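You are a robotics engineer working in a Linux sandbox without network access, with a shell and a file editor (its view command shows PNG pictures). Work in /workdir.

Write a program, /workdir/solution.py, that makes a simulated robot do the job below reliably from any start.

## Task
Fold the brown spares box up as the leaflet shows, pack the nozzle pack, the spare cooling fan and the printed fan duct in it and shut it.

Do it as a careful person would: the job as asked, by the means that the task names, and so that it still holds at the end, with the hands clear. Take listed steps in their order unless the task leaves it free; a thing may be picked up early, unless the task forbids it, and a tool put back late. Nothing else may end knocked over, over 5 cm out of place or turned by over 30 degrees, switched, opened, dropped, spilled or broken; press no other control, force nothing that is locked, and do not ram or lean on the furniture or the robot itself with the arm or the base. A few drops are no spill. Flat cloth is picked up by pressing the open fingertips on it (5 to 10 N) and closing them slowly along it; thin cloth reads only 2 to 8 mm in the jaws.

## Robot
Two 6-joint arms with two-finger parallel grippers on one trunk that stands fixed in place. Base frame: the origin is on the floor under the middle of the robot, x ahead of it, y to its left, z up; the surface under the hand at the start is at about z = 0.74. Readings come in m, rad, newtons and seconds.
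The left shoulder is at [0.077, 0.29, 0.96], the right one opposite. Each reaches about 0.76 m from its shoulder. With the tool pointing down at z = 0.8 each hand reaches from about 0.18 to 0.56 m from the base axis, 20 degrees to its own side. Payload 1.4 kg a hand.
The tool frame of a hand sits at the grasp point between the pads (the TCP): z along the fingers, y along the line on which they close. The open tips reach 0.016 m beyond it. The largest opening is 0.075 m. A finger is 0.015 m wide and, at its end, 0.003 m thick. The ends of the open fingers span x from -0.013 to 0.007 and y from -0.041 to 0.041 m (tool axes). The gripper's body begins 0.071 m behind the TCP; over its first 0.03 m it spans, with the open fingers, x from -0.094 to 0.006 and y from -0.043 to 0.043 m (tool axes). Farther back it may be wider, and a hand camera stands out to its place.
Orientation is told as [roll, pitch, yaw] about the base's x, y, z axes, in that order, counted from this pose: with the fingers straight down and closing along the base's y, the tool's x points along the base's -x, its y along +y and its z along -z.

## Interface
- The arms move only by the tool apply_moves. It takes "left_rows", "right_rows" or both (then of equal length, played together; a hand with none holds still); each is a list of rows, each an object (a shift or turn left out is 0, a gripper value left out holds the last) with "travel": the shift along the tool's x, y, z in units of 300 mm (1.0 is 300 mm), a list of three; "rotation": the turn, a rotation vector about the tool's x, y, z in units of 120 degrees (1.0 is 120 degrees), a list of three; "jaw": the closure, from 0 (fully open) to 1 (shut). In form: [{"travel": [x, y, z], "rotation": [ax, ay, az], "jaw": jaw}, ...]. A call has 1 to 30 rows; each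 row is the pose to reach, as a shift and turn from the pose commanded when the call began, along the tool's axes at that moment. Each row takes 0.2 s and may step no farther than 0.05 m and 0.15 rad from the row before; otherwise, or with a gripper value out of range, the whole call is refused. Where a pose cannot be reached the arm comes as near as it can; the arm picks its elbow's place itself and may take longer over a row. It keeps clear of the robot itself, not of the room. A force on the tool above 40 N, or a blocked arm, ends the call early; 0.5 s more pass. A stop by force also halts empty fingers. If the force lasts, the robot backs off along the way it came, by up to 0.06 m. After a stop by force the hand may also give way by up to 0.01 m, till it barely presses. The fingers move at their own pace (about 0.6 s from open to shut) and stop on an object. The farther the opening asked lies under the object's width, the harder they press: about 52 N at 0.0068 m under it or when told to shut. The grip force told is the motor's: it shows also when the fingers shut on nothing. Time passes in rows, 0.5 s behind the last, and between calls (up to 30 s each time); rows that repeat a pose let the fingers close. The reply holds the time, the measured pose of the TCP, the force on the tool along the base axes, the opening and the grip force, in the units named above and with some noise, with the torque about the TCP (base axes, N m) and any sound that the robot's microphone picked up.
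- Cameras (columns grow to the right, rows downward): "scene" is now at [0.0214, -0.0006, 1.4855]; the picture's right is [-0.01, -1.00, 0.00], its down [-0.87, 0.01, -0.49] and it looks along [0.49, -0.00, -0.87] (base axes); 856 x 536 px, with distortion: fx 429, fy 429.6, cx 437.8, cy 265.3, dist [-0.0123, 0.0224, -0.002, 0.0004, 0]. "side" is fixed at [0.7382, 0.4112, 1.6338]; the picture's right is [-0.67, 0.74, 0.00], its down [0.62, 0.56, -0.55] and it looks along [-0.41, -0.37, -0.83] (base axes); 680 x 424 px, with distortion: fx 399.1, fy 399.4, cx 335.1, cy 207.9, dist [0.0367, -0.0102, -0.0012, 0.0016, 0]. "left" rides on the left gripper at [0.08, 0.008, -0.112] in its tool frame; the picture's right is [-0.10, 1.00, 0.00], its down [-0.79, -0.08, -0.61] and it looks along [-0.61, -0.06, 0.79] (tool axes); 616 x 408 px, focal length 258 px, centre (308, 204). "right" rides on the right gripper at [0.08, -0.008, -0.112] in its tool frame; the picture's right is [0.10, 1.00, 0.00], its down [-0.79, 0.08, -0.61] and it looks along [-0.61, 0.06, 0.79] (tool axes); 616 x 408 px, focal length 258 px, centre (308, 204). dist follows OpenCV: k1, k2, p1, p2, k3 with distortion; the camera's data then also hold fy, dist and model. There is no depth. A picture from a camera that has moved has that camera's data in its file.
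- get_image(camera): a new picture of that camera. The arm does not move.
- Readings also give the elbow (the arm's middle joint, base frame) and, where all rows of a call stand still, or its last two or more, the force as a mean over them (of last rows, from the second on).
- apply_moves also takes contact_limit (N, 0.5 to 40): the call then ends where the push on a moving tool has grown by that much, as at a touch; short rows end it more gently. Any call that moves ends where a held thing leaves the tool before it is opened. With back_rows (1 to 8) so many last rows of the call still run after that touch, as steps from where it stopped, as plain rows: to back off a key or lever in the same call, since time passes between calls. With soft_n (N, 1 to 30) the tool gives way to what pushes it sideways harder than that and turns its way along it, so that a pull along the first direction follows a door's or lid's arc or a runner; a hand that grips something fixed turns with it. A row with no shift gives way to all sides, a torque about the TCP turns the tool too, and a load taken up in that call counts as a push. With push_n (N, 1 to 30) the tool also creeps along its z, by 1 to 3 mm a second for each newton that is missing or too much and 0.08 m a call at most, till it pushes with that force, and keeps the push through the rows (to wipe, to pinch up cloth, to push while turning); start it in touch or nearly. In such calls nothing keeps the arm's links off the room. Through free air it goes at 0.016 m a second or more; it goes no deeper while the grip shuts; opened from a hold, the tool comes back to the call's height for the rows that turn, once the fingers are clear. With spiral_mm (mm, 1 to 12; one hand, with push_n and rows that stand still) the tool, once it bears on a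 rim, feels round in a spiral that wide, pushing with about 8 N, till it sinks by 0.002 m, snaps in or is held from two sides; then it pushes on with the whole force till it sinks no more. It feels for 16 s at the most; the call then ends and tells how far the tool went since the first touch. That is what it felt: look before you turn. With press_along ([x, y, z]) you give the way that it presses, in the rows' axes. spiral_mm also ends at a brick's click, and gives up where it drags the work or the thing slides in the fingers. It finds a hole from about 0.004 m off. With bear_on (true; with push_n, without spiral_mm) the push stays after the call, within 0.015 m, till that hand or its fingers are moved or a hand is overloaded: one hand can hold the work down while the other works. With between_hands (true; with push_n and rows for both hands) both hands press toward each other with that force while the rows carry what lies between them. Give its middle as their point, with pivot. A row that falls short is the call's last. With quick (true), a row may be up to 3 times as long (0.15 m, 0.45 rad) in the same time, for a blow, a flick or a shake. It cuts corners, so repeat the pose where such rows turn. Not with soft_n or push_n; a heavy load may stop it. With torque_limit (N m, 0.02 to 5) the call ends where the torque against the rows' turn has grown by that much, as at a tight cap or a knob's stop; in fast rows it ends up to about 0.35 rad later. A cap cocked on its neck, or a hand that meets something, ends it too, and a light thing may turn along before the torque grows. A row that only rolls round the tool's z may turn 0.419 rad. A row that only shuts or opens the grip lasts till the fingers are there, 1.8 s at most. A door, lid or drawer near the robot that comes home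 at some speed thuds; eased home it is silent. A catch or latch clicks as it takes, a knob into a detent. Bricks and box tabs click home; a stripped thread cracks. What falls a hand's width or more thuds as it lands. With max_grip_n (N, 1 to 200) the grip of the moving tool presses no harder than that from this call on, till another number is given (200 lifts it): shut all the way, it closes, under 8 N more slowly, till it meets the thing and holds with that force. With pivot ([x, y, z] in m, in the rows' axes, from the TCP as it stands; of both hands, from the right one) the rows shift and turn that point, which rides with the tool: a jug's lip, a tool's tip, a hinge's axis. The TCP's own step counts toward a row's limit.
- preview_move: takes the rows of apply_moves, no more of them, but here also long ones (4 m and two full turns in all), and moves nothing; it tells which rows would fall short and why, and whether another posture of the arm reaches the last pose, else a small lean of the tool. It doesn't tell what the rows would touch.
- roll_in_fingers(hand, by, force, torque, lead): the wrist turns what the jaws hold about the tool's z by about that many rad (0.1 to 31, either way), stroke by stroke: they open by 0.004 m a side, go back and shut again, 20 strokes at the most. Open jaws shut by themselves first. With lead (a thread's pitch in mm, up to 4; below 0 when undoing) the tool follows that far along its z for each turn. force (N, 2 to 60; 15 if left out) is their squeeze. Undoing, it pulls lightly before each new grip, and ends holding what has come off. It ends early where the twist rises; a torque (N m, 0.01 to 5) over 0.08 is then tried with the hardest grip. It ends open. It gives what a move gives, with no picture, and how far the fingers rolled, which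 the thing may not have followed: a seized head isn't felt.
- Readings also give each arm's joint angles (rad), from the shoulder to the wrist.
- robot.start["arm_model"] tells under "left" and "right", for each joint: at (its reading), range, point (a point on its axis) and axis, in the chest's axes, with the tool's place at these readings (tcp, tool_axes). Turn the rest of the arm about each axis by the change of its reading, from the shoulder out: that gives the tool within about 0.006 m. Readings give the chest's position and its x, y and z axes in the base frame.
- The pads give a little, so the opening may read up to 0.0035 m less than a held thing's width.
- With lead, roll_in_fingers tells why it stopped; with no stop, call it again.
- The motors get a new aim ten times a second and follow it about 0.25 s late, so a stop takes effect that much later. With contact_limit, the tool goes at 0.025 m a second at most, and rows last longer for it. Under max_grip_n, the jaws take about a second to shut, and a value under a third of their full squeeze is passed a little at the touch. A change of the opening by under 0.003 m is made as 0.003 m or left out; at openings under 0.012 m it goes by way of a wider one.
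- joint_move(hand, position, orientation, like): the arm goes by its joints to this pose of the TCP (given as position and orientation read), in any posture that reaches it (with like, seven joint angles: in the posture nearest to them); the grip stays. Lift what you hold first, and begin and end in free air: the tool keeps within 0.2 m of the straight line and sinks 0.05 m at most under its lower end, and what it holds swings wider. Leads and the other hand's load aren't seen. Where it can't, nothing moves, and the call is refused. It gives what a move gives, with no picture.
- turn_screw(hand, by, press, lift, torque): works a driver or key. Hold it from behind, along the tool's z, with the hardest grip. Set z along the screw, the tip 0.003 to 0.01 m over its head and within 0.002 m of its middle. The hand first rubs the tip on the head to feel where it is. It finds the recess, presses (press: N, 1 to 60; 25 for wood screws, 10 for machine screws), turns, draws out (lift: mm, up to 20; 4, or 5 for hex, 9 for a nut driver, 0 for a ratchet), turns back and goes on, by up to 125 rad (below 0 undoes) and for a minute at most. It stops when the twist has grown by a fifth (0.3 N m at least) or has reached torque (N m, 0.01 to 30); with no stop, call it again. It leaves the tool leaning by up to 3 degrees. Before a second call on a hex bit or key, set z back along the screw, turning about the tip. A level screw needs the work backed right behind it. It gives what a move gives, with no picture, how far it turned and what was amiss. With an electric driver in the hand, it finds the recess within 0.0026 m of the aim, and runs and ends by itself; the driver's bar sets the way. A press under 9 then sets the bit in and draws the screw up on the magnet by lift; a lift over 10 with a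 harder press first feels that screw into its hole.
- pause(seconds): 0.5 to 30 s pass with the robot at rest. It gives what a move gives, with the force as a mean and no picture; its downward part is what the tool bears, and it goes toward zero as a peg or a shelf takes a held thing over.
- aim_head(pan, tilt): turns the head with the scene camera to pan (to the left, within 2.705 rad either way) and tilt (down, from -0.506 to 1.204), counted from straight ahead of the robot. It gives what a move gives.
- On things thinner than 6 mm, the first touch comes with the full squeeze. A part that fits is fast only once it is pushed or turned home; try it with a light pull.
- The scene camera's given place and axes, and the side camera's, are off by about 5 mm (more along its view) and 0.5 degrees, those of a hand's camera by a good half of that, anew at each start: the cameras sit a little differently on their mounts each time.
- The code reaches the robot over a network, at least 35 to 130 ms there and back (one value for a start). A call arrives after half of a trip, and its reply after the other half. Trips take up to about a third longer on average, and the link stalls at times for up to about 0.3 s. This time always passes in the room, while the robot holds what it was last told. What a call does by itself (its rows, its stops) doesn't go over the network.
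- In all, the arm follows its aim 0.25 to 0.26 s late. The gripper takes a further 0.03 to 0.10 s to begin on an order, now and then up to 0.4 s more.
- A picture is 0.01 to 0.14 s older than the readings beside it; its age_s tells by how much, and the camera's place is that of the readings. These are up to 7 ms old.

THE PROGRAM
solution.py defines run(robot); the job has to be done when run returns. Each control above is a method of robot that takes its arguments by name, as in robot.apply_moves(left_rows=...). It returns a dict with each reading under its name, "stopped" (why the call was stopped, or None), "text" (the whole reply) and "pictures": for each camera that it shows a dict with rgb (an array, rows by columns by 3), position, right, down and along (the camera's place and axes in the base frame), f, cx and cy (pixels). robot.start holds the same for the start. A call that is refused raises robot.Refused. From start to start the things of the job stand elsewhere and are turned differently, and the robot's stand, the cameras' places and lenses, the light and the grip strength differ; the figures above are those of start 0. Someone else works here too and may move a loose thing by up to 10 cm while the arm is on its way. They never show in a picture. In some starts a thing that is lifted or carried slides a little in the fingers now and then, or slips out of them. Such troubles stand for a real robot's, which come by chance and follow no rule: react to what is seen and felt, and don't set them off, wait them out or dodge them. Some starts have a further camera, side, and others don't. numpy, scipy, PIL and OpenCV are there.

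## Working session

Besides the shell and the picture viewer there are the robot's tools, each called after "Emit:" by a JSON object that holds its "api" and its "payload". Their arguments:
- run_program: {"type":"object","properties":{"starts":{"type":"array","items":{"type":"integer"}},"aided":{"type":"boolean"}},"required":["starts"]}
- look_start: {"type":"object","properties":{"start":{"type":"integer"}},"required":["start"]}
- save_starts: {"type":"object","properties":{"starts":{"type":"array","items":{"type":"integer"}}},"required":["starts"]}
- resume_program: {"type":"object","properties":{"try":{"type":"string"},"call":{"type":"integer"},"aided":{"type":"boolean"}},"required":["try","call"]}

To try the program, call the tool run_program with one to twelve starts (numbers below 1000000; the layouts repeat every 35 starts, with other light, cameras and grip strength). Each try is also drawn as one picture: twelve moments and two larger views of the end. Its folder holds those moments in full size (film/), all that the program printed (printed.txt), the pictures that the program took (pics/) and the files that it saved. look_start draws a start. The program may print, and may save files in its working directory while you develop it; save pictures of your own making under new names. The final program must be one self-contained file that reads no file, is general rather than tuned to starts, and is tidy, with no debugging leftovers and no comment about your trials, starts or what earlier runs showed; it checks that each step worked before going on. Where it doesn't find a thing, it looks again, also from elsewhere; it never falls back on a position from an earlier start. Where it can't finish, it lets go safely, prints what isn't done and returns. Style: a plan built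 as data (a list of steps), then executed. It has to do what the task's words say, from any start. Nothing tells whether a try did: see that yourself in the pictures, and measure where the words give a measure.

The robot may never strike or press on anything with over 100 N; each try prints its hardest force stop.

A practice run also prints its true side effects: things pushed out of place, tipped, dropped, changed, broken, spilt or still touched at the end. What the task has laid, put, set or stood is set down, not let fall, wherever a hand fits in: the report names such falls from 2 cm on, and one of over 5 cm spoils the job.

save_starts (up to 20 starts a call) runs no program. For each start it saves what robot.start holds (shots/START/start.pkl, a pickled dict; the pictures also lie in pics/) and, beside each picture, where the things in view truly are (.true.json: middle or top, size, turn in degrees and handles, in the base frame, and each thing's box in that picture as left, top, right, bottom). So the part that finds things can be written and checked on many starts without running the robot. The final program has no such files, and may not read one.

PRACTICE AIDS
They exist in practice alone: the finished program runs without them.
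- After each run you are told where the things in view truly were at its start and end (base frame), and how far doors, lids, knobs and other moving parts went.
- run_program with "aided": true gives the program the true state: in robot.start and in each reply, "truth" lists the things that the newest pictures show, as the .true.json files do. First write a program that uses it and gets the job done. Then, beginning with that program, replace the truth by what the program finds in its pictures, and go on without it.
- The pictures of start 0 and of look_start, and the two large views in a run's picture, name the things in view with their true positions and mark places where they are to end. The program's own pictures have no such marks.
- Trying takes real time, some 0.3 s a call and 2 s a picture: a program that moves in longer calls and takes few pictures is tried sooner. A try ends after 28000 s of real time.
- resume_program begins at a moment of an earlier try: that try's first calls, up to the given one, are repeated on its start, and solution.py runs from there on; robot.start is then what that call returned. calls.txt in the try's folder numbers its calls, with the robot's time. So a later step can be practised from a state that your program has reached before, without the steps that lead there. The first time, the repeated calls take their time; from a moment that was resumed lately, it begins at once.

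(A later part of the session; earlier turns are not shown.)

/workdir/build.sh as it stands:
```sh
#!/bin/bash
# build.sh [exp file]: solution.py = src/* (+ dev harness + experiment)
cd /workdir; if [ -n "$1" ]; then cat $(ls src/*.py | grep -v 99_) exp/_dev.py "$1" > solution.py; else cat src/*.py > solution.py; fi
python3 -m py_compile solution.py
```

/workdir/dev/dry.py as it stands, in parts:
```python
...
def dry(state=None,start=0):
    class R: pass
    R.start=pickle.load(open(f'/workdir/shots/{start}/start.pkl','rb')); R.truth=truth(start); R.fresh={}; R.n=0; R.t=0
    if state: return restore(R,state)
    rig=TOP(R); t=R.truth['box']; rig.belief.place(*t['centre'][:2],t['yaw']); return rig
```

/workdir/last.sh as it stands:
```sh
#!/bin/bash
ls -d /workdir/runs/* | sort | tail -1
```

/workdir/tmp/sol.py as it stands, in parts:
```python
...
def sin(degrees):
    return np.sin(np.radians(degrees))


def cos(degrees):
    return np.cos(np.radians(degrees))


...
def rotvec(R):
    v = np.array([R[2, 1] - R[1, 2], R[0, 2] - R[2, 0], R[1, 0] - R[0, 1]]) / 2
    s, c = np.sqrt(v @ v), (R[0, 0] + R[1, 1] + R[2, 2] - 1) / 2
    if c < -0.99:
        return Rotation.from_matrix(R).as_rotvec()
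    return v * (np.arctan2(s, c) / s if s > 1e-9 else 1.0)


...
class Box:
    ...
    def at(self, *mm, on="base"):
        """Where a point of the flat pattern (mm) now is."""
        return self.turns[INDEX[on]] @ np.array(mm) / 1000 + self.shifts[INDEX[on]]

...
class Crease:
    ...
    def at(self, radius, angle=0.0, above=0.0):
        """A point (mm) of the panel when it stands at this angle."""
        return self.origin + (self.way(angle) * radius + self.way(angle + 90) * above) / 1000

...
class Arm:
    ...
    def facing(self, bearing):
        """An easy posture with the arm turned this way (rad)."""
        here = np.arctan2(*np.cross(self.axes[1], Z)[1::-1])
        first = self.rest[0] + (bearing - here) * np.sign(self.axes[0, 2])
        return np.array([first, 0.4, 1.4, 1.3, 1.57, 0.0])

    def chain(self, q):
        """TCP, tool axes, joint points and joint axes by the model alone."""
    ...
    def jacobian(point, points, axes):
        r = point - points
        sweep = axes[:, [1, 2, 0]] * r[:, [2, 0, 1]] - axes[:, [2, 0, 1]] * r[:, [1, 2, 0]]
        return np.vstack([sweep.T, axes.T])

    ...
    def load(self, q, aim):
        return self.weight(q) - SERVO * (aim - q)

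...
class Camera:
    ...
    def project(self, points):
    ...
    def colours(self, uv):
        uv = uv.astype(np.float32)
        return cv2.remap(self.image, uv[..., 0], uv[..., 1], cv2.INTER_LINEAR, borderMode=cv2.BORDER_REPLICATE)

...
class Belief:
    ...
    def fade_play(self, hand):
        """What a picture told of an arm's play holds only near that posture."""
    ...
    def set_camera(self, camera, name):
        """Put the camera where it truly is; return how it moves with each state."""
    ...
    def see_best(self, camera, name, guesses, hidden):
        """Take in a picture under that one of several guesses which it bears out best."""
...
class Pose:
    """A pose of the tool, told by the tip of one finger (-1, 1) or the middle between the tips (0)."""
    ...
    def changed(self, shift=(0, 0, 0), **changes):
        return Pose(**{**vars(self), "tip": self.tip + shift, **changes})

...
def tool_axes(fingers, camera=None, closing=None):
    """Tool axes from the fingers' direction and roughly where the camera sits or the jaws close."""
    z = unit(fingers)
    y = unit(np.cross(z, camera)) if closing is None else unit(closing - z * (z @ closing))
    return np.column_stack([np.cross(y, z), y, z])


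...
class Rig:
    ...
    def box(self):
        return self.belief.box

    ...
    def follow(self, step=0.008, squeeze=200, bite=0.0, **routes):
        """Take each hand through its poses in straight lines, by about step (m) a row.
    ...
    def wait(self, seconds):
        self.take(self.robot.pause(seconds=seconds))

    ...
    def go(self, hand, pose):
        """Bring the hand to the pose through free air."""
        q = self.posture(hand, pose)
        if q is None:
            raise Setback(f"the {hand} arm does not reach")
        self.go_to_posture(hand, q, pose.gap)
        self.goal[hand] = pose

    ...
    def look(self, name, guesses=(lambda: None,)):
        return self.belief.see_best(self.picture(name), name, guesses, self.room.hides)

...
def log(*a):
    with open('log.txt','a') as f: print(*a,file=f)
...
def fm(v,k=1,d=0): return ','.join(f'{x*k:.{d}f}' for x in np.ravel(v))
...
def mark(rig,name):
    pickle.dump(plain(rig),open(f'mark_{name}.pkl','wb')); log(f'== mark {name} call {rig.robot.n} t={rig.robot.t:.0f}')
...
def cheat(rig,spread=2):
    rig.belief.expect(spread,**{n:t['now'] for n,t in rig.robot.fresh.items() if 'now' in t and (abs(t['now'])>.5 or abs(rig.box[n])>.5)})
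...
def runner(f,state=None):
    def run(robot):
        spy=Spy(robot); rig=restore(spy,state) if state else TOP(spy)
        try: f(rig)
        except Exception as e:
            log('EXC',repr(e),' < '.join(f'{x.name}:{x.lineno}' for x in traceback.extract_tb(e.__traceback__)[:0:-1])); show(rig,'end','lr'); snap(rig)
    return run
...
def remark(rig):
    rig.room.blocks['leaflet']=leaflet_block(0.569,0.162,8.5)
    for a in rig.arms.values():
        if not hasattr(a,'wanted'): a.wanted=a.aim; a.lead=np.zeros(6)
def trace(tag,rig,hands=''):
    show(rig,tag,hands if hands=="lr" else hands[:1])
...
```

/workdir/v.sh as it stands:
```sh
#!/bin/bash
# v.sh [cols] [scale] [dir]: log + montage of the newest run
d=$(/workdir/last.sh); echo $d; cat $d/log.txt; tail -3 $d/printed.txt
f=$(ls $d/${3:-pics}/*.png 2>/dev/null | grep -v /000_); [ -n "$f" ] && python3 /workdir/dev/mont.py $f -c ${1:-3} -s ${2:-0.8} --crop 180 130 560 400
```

```bash
cd /workdir && ls runs/046_start0/pics runs/047_start0/pics runs/021_start0/pics | head -50; python3 - <<'E'
import json
d=json.load(open('shots/0/pics/000_scene.true.json'))
for t in (d if isinstance(d,list) else d.get('things',d)):
    print({k:v for k,v in t.items() if k not in ('box','in_picture')})
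E
```

```text
runs/021_start0/pics:
000_left.json
000_left.png
000_right.json
000_right.png
000_scene.json
000_scene.png
000_side.json
000_side.png
003_left.json
003_left.png
006_left.json
006_left.png
009_left.json
009_left.png
011_left.json
011_left.png
014_left.json
014_left.png
016_scene.json
016_scene.png
019_right.json
019_right.png
021_right.json
021_right.png
024_right.json
024_right.png
027_right.json
027_right.png
029_right.json
029_right.png
032_scene.json
032_scene.png

runs/046_start0/pics:
239_right.json
239_right.png
263_left.json
263_left.png
275_scene.json
275_scene.png

runs/047_start0/pics:
264_left.json
264_left.png
278_right.json
278_right.png
{'name': 'brown spares box', 'centre': [0.389, 0.134, 0.741], 'size': [0.173, 0.138, 0.003], 'yaw': -5.0, 'tilt': 0, 'foot_top_z': [0.74, 0.743]}
{'name': 'nozzle pack', 'centre': [0.34, -0.228, 0.758], 'size': [0.058, 0.038, 0.018], 'yaw': 111.0, 'tilt': 0, 'foot_top_z': [0.749, 0.767]}
{'name': 'brown spares box inside', 'top': [0.389, 0.136, 0.743], 'size': [0.146, 0.101], 'yaw': -5.0}
{'name': 'spare cooling fan', 'centre': [0.499, -0.167, 0.759], 'size': [0.04, 0.04, 0.02], 'yaw': 111.0, 'tilt': 0, 'foot_top_z': [0.749, 0.769]}
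{'name': 'printed fan duct', 'centre': [0.42, -0.198, 0.759], 'size': [0.042, 0.044, 0.02], 'yaw': 111.0, 'tilt': 0, 'foot_top_z': [0.749, 0.769]}
{'name': 'spares order board', 'centre': [0.424, -0.196, 0.744], 'size': [0.12, 0.29, 0.009], 'yaw': 111.0, 'tilt': 0, 'foot_top_z': [0.74, 0.749]}
{'name': 'brown spares box left side', 'centre': [0.278, 0.144, 0.741], 'moves': 'turns', 'axis': [0.08, 1.0, 0.0], 'pivot': [0.303, 0.142, 0.741], 'now': -0.0, 'shut_open': [90.0, 0.0]}
{'name': 'brown spares box left front ear', 'centre': [0.27, 0.049, 0.741], 'handles': [[0.278, 0.026, 0.741]], 'moves': 'turns', 'axis': [-1.0, 0.08, 0.0], 'pivot': [0.272, 0.078, 0.741], 'now': -0.0, 'shut_open': [90.0, 0.0]}
{'name': 'brown spares box left back ear', 'centre': [0.286, 0.237, 0.741], 'handles': [[0.298, 0.257, 0.741]], 'moves': 'turns', 'axis': [1.0, -0.08, 0.0], 'pivot': [0.283, 0.209, 0.741], 'now': 0.0, 'shut_open': [90.0, 0.0]}
{'name': 'brown spares box front wall', 'centre': [0.381, 0.041, 0.741], 'moves': 'turns', 'axis': [-1.0, 0.08, 0.0], 'pivot': [0.383, 0.065, 0.741], 'now': -0.0, 'shut_open': [90.0, 0.0]}
{'name': 'brown spares box back wall', 'centre': [0.397, 0.228, 0.741], 'moves': 'turns', 'axis': [1.0, -0.08, 0.0], 'pivot': [0.395, 0.203, 0.741], 'now': -0.0, 'shut_open': [90.0, 0.0]}
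{'name': 'brown spares box inner wall', 'centre': [0.376, -0.014, 0.741], 'handles': [[0.375, -0.03, 0.741]], 'moves': 'turns', 'axis': [-1.0, 0.08, 0.0], 'pivot': [0.378, 0.01, 0.741], 'now': 0.0, 'shut_open': [90.0, 0.0]}
{'name': 'brown spares box wall top', 'centre': [0.379, 0.013, 0.741], 'moves': 'turns', 'axis': [-1.0, 0.08, 0.0], 'pivot': [0.379, 0.017, 0.741], 'now': -0.0, 'shut_open': [90.0, 0.0]}
{'name': 'brown spares box left lid wing', 'centre': [0.305, 0.327, 0.741], 'handles': [[0.291, 0.34, 0.741]], 'moves': 'turns', 'axis': [0.08, 1.0, 0.0], 'pivot': [0.323, 0.323, 0.741], 'now': 0.0, 'shut_open': [90.0, 0.0]}
{'name': 'brown spares box right side', 'centre': [0.5, 0.125, 0.741], 'moves': 'turns', 'axis': [-0.08, -1.0, 0.0], 'pivot': [0.475, 0.127, 0.741], 'now': -0.0, 'shut_open': [90.0, 0.0]}
{'name': 'brown spares box lid', 'centre': [0.404, 0.316, 0.741], 'moves': 'turns', 'axis': [1.0, -0.08, 0.0], 'pivot': [0.399, 0.252, 0.741], 'now': -0.0, 'shut_open': [90.0, 0.0]}
```

```bash
cd /workdir && cat src/30_vision.py | head -60; cat > tmp/slot.py <<'E'
import sys; sys.path.insert(0,'dev')
from dry import *
from PIL import Image
def cam(f):
    d=json.load(open(f+'.json')); d['rgb']=np.array(Image.open(f+'.png').convert('RGB')); return d
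f='runs/047_start0/pics/278_right'; im=cv2.imread(f+'.png'); im2=cv2.imread('runs/047_start0/pics/264_left.png')
cv2.imwrite('tmp/a.png',cv2.resize(np.hstack([im,im2]),None,fx=1.3,fy=1.3,interpolation=cv2.INTER_CUBIC))
E
python3 tmp/slot.py
```

```text
# ---------------------------------------------------------------- pictures

class Camera:
    def __init__(self, picture):
        self.p = np.array(picture["position"], float)
        self.R = squared_up([picture["right"], picture["down"], picture["along"]])
        self.told = self.p, self.R
        self.f = np.array([picture["f"], picture.get("fy", picture["f"])])
        self.centre = np.array([picture["cx"], picture["cy"]]) - 0.5
        self.dist = np.array(picture.get("dist", np.zeros(5)), float)
        self.image = cv2.GaussianBlur(np.asarray(picture["rgb"], np.float32), (0, 0), 0.6)
        self.size = np.array(self.image.shape[1::-1])

    def project(self, points):
        local = (points - self.p) @ self.R
        depth = np.maximum(local[..., 2], 1e-3)
        x, y = local[..., 0] / depth, local[..., 1] / depth
        k1, k2, p1, p2, k3 = self.dist
        r2 = np.minimum(x * x + y * y, 3)
        swell = 1 + k1 * r2 + k2 * r2 ** 2 + k3 * r2 ** 3
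        return np.stack([x * swell + 2 * p1 * x * y + p2 * (r2 + 2 * x * x),
                         y * swell + p1 * (r2 + 2 * y * y) + 2 * p2 * x * y], -1) * self.f + self.centre

    def sees(self, points, border=4):
        uv = self.project(points)
        ahead = (points - self.p) @ self.R[:, 2] > np.maximum(0.03, 0.45 * norm(points - self.p))
        return ahead & (uv > border).all(-1) & (uv < self.size - 1 - border).all(-1)

    def rays(self, uv):
        matrix = np.array([[self.f[0], 0, self.centre[0]], [0, self.f[1], self.centre[1]], [0, 0, 1]])
        flat = cv2.undistortPoints(np.array(uv, float).reshape(-1, 1, 2), matrix, self.dist).reshape(-1, 2)
        return np.c_[flat, np.ones(len(flat))] @ self.R.T

    def colours(self, uv):
        uv = uv.astype(np.float32)
        return cv2.remap(self.image, uv[..., 0], uv[..., 1], cv2.INTER_LINEAR, borderMode=cv2.BORDER_REPLICATE)

    def across(self, points, along, out):
        """For edge points: pixel, outward normal in the picture, and pixels outward per metre moved."""
        uv = self.project(points)
        tangent = self.project(points + along * 0.001) - uv
        normal = unit(np.stack([tangent[:, 1], -tangent[:, 0]], 1))
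        scale = ((self.project(points + out * 0.001) - uv) * normal).sum(1)[:, None] * 1000
        return uv, normal * np.sign(scale), out * abs(scale)

    def profiles(self, uv, normal, reach):
        steps = np.arange(-reach, reach + 1.0)
        return steps, self.colours(uv[:, None] + normal[:, None] * steps[:, None])


def warmth(rgb):
    """About 0.26 on card, 0 on grey things and below that on the mat, in light and shade alike."""
    return (2 * rgb[..., 0] - rgb[..., 1] - rgb[..., 2]) / (rgb.sum(-1) + 20)


def best_peaks(steps, slope, score, radius, least):
    """Offset of the best peak of slope in each profile; nan where there is none."""
    peak = np.pad((slope[:, 1:-1] >= slope[:, :-2]) & (slope[:, 1:-1] > slope[:, 2:]), ((0, 0), (1, 1)))
    score = score * peak * (abs(steps) <= radius[:, None])
    k = (score * np.exp(-0.5 * (steps / radius[:, None]) ** 2)).argmax(1).clip(1, len(steps) - 2)
```

View /workdir/tmp/a.png

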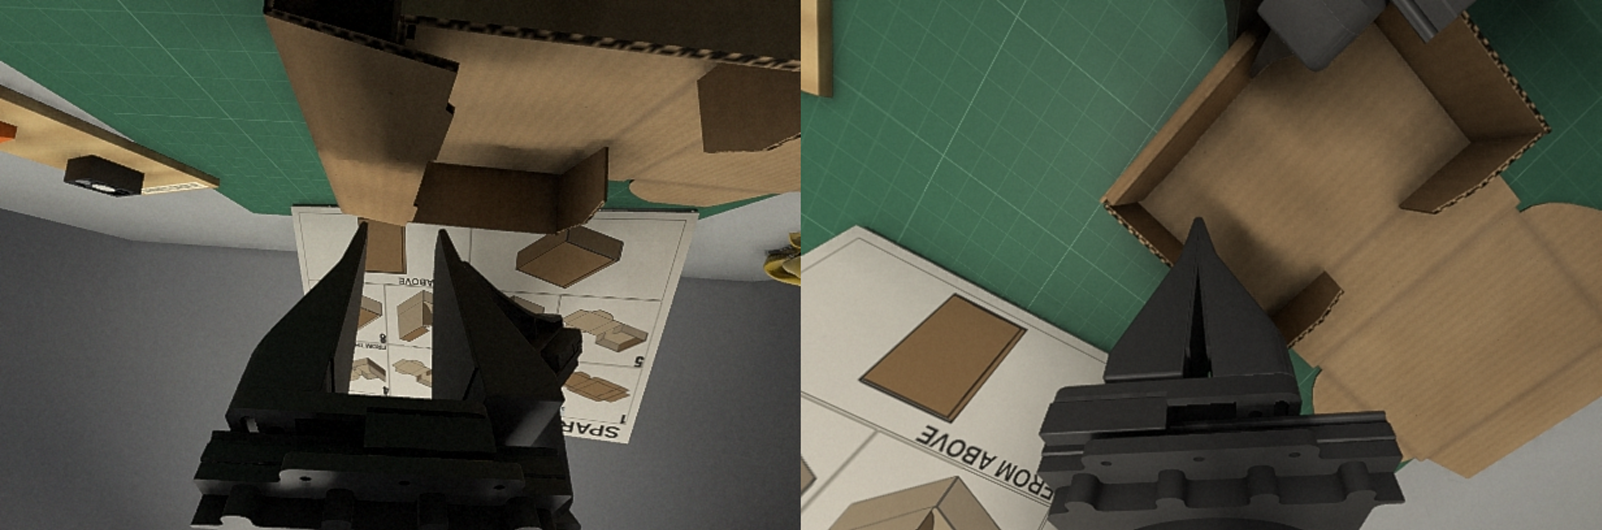

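```bash
cd /workdir && cat > tmp/slot.py <<'E'
import sys; sys.path.insert(0,'dev')
from dry import *
from PIL import Image
def cam(f):
    d=json.load(open(f+'.json')); d['rgb']=np.array(Image.open(f+'.png').convert('RGB')); return d
outs=[]
for f in ('runs/021_start0/pics/003_left','runs/021_start0/pics/006_left','runs/021_start0/pics/019_right'):
    rig=dry('021:cal'); h=f.split('_')[-1]; arm=rig.arms[h]; C=Camera(cam(f))
    R=C.R@arm.eye_axes.T; want=C.p-R@arm.eye
    arm.q=arm.facing(np.arctan2(*(want-arm.points[0])[1::-1]))
    for _ in range(60):
        p,Rq,pts,ax=arm.chain(arm.q); arm.q=arm.q+0.5*np.linalg.lstsq(arm.jacobian(p,pts,ax),np.r_[want-p,rotvec(R@Rq.T)],rcond=1e-3)[0]
    arm.aim=arm.q.copy(); rig.belief.fade_play(h); rig.belief.set_camera(C,h); rig.belief.see_best(C,h,(lambda:None,),rig.room.hides); rig.belief.set_camera(C,h)
    xs,ys=np.meshgrid(np.arange(-90,90,1/8),np.arange(-50,-80,-1/8))
    P=np.stack([xs,ys,np.full_like(xs,1.4)],-1)/1000@rig.box.R.T+rig.box.p
    o=C.colours(C.project(P)).clip(0,255).astype(np.uint8)[...,::-1].copy()
    for y in (-58,-62.4,-69.1): cv2.line(o,(600,int((-50-y)*8)),(840,int((-50-y)*8)),(255,255,0),1)
    outs.append(o)
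cv2.imwrite('tmp/a.png',np.vstack(outs))
E
python3 tmp/slot.py
```

```text
(no output)
```

View /workdir/tmp/a.png

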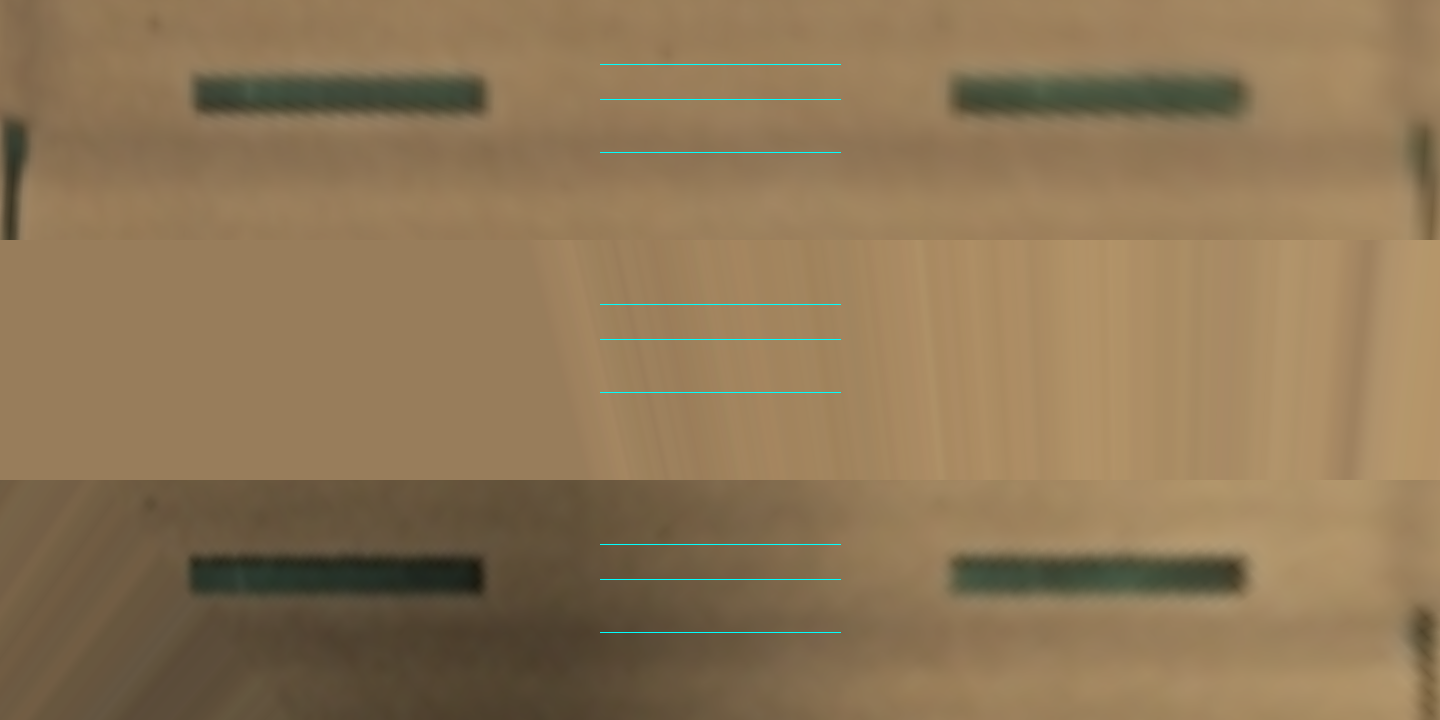

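```bash
cd /workdir
cat > exp/e7.py <<'E'
def fine(rig,tag):
    T=rig.robot.truth; a=rig.arms
    log(rig.robot.n,tag,' '.join(f"{n}={T[n]['now']:.1f}" for n in ('front','top','inner','sideL','fearL')),f"gap {a['right'].gap*1e3:.1f}/{a['right'].grip:.0f} F {fm(a['left'].force)}")
def main(rig):
    remark(rig); cheat(rig); h='left'
    toward = rig.box.R @ (cos(70), sin(70), 0); R = tool_axes(-Z * cos(22) - toward * sin(22), camera=-toward)
    P=lambda:Pose(rig.box.at(65,-63,54),R,0.0)
    back = P().changed(0.025 * Z + 0.04 * rig.box.R[:, 1]); rig.go(h, back); rig.look(h); there=P()
    rig.follow(0.004, left=[there.changed(0.012 * Z), there.changed(-0.002 * Z)])
    for push in (22,28,33):
        rig.follow(0.003, left=there.changed(-0.003 * Z, force=-push * Z)); rig.wait(3); fine(rig,f'press {push}')
    for g in (3,5,8,12):
        rig.follow(0.002, g, 0.009, right=[rig.goal['right'].changed(gap=0.009)]*5); fine(rig,f'grip {g}'); rig.wait(3); fine(rig,'')
    rig.follow(0.003, left=there.changed(-0.003 * Z, force=-36 * Z)); rig.wait(3); fine(rig,f'press 36')
    rig.follow(0.002, right=[rig.goal['right'].changed(gap=0.013)]*5); fine(rig,f'open'); rig.wait(3); fine(rig,'')
    rig.follow(0.003, left=[there, there.changed(0.012 * Z), back]); fine(rig,'off')
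    free = rig.goal['right'].changed(gap=0.03,force=(0,0,0),torque=(0,0,0))
    rig.follow(0.004, right=[free,free,free]); fine(rig,'open'); rig.follow(right=free.changed(0.07 * Z)); trace('off',rig,'right'); cheat(rig); rig.look('right'); mark(rig,'roll')
run=runner(main,'046:loose')
E
./build.sh exp/e7.py
```

```text
(no output)
```

Emit:
{"api": "resume_program", "payload": {"try": "046_start0", "call": 213, "aided": true}}

```text
start 0: the program ran to its end; ended at 714 s after 25 calls; force stops 0; side effects: spares box front is still touched; spares box inner is still touched; spares box right side is still touched; picture: runs/048_start0/film.png
truly, at the start (base frame, m): brown spares box middle [0.389, 0.134, 0.741], turned -5.0 degrees; nozzle pack middle [0.34, -0.228, 0.758], turned 111.0 degrees; brown spares box inside top [0.389, 0.136, 0.743], turned -5.0 degrees; spare cooling fan middle [0.499, -0.167, 0.759], turned 111.0 degrees; printed fan duct middle [0.42, -0.198, 0.759], turned 111.0 degrees; spares order board middle [0.424, -0.196, 0.744], turned 111.0 degrees; brown spares box left side middle [0.278, 0.144, 0.741], turned to -0.0 degrees (shut 90.0, open 0.0); brown spares box left front ear middle [0.27, 0.049, 0.741], turned to -0.0 degrees (shut 90.0, open 0.0); brown spares box left back ear middle [0.286, 0.237, 0.741], turned to 0.0 degrees (shut 90.0, open 0.0); brown spares box front wall middle [0.381, 0.041, 0.741], turned to -0.0 degrees (shut 90.0, open 0.0); brown spares box back wall middle [0.397, 0.228, 0.741], turned to -0.0 degrees (shut 90.0, open 0.0); brown spares box inner wall middle [0.376, -0.014, 0.741], turned to 0.0 degrees (shut 90.0, open 0.0); brown spares box wall top middle [0.379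, 0.013, 0.741], turned to -0.0 degrees (shut 90.0, open 0.0); brown spares box left lid wing middle [0.305, 0.327, 0.741], turned to 0.0 degrees (shut 90.0, open 0.0); brown spares box right side middle [0.5, 0.125, 0.741], turned to -0.0 degrees (shut 90.0, open 0.0); brown spares box lid middle [0.404, 0.316, 0.741], turned to -0.0 degrees (shut 90.0, open 0.0)
truly, at the end (base frame, m): brown spares box middle [0.386, 0.155, 0.79], turned -5.0 degrees; nozzle pack middle [0.34, -0.228, 0.758], turned 111.0 degrees; brown spares box inside top [0.386, 0.157, 0.791], turned -5.0 degrees; spare cooling fan middle [0.499, -0.167, 0.759], turned 111.0 degrees; printed fan duct middle [0.42, -0.198, 0.759], turned 111.0 degrees; brown spares box inner wall middle [0.383, 0.109, 0.833], turned to 101.6 degrees (shut 90.0, open 0.0); brown spares box right side middle [0.474, 0.152, 0.813], turned to 88.0 degrees (shut 90.0, open 0.0); brown spares box front wall middle [0.381, 0.09, 0.827], turned to 87.4 degrees (shut 90.0, open 0.0); brown spares box left front ear middle [0.323, 0.1, 0.828], turned to 89.4 degrees (shut 90.0, open 0.0); brown spares box wall top middle [0.382, 0.097, 0.853], turned to 46.6 degrees (shut 90.0, open 0.0); brown spares box right front ear middle [0.439, 0.09, 0.826], turned to 89.4 degrees (shut 90.0, open 0.0); brown spares box right back ear middle [0.452, 0.218, 0.802], turned to 90.8 degrees (shut 90.0, open 0.0); brown spares box left side middle [0.3, 0.167, 0.815], turned to 88.0 degrees (shut 90.0, open 0.0); brown spares box left back ear middle [0.332, 0.229, 0.804], turned to 90.9 degrees (shut 90.0, open 0.0); brown spares box back wall middle [0.394, 0.247, 0.773], turned to 0.6 degrees (shut 90.0, open 0.0); brown spares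 box right lid wing middle [0.501, 0.328, 0.757], turned to 0.1 degrees (shut 90.0, open 0.0)
truly, parts that move: brown spares box left side turns from 90 (shut) to 0 (open) degrees: -0 at the start, -0 to 88.3 on the way, 88 at the end; brown spares box left front ear turns from 90 (shut) to 0 (open) degrees: -0 at the start, -0 to 89.9 on the way, 89.4 at the end; brown spares box left back ear turns from 90 (shut) to 0 (open) degrees: 0 at the start, 0 to 91 on the way, 90.9 at the end; brown spares box front wall turns from 90 (shut) to 0 (open) degrees: -0 at the start, -0 to 90.5 on the way, 87.4 at the end; brown spares box back wall turns from 90 (shut) to 0 (open) degrees: -0 at the start, -0.1 to 0.6 on the way, 0.6 at the end; brown spares box inner wall turns from 90 (shut) to 0 (open) degrees: 0 at the start, 0 to 121.9 on the way, 101.6 at the end; brown spares box wall top turns from 90 (shut) to 0 (open) degrees: -0 at the start, -0 to 73.1 on the way, 46.6 at the end; brown spares box left lid wing turns from 90 (shut) to 0 (open) degrees: 0 at the start, 0 to 0 on the way, 0 at the end
```

```bash
cd /workdir && ./v.sh | cut -c1-240
```

```text
/workdir/runs/048_start0
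    look 215 left 258/287 1.3,-1.1,0.9 
218 press 22 front=89.2 top=70.6 inner=101.3 sideL=88.2 fearL=89.5 gap 15.1/0 F -1,1,24
220 press 28 front=89.2 top=73.0 inner=98.9 sideL=88.3 fearL=89.5 gap 15.1/0 F -1,1,29
222 press 33 front=89.1 top=73.1 inner=98.6 sideL=88.3 fearL=89.5 gap 15.3/1 F 2,-0,31
223 grip 3 front=89.2 top=72.6 inner=99.7 sideL=88.3 fearL=89.6 gap 14.1/4 F 2,1,32
224  front=89.2 top=72.6 inner=99.7 sideL=88.3 fearL=89.6 gap 14.1/4 F 2,0,32
225 grip 5 front=89.2 top=72.6 inner=99.7 sideL=88.3 fearL=89.6 gap 14.1/5 F 1,0,32
226  front=89.2 top=72.6 inner=99.8 sideL=88.3 fearL=89.6 gap 14.1/4 F 1,1,33
227 grip 8 front=89.2 top=72.6 inner=99.8 sideL=88.3 fearL=89.6 gap 14.1/4 F 1,0,32
228  front=89.2 top=72.6 inner=99.8 sideL=88.3 fearL=89.6 gap 14.1/5 F 2,1,32
229 grip 12 front=89.2 top=72.5 inner=100.0 sideL=88.3 fearL=89.6 gap 13.8/8 F 0,2,32
230  front=89.2 top=72.3 inner=100.4 sideL=88.3 fearL=89.6 gap 13.7/8 F 1,2,33
232 press 36 front=89.3 top=72.0 inner=100.9 sideL=88.3 fearL=89.6 gap 13.3/10 F -0,2,36
233 open front=89.3 top=71.4 inner=102.2 sideL=88.2 fearL=89.6 gap 13.5/2 F -1,-1,36
234  front=89.3 top=71.4 inner=102.1 sideL=88.2 fearL=89.6 gap 13.5/2 F -1,2,35
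235 off front=89.8 top=60.3 inner=113.1 sideL=88.2 fearL=89.6 gap 13.3/1 F -5,1,-1
236 open front=88.0 top=48.3 inner=104.6 sideL=88.0 fearL=89.4 gap 29.5/0 F -1,0,-1
237 off r:-16,-67,82 e -2,-1,-2 dR -0,-0,0 F 1,2,-2 g30/0 | box -0,-15,49 y0 t10 inner=102 sideR=88 front=87 fearL=89 top=47 bearR=91 sideL=88 bearL=91
    look 238 right 58/368 -1.0,-1.3,-1.7 
== mark roll call 238 t=714
```

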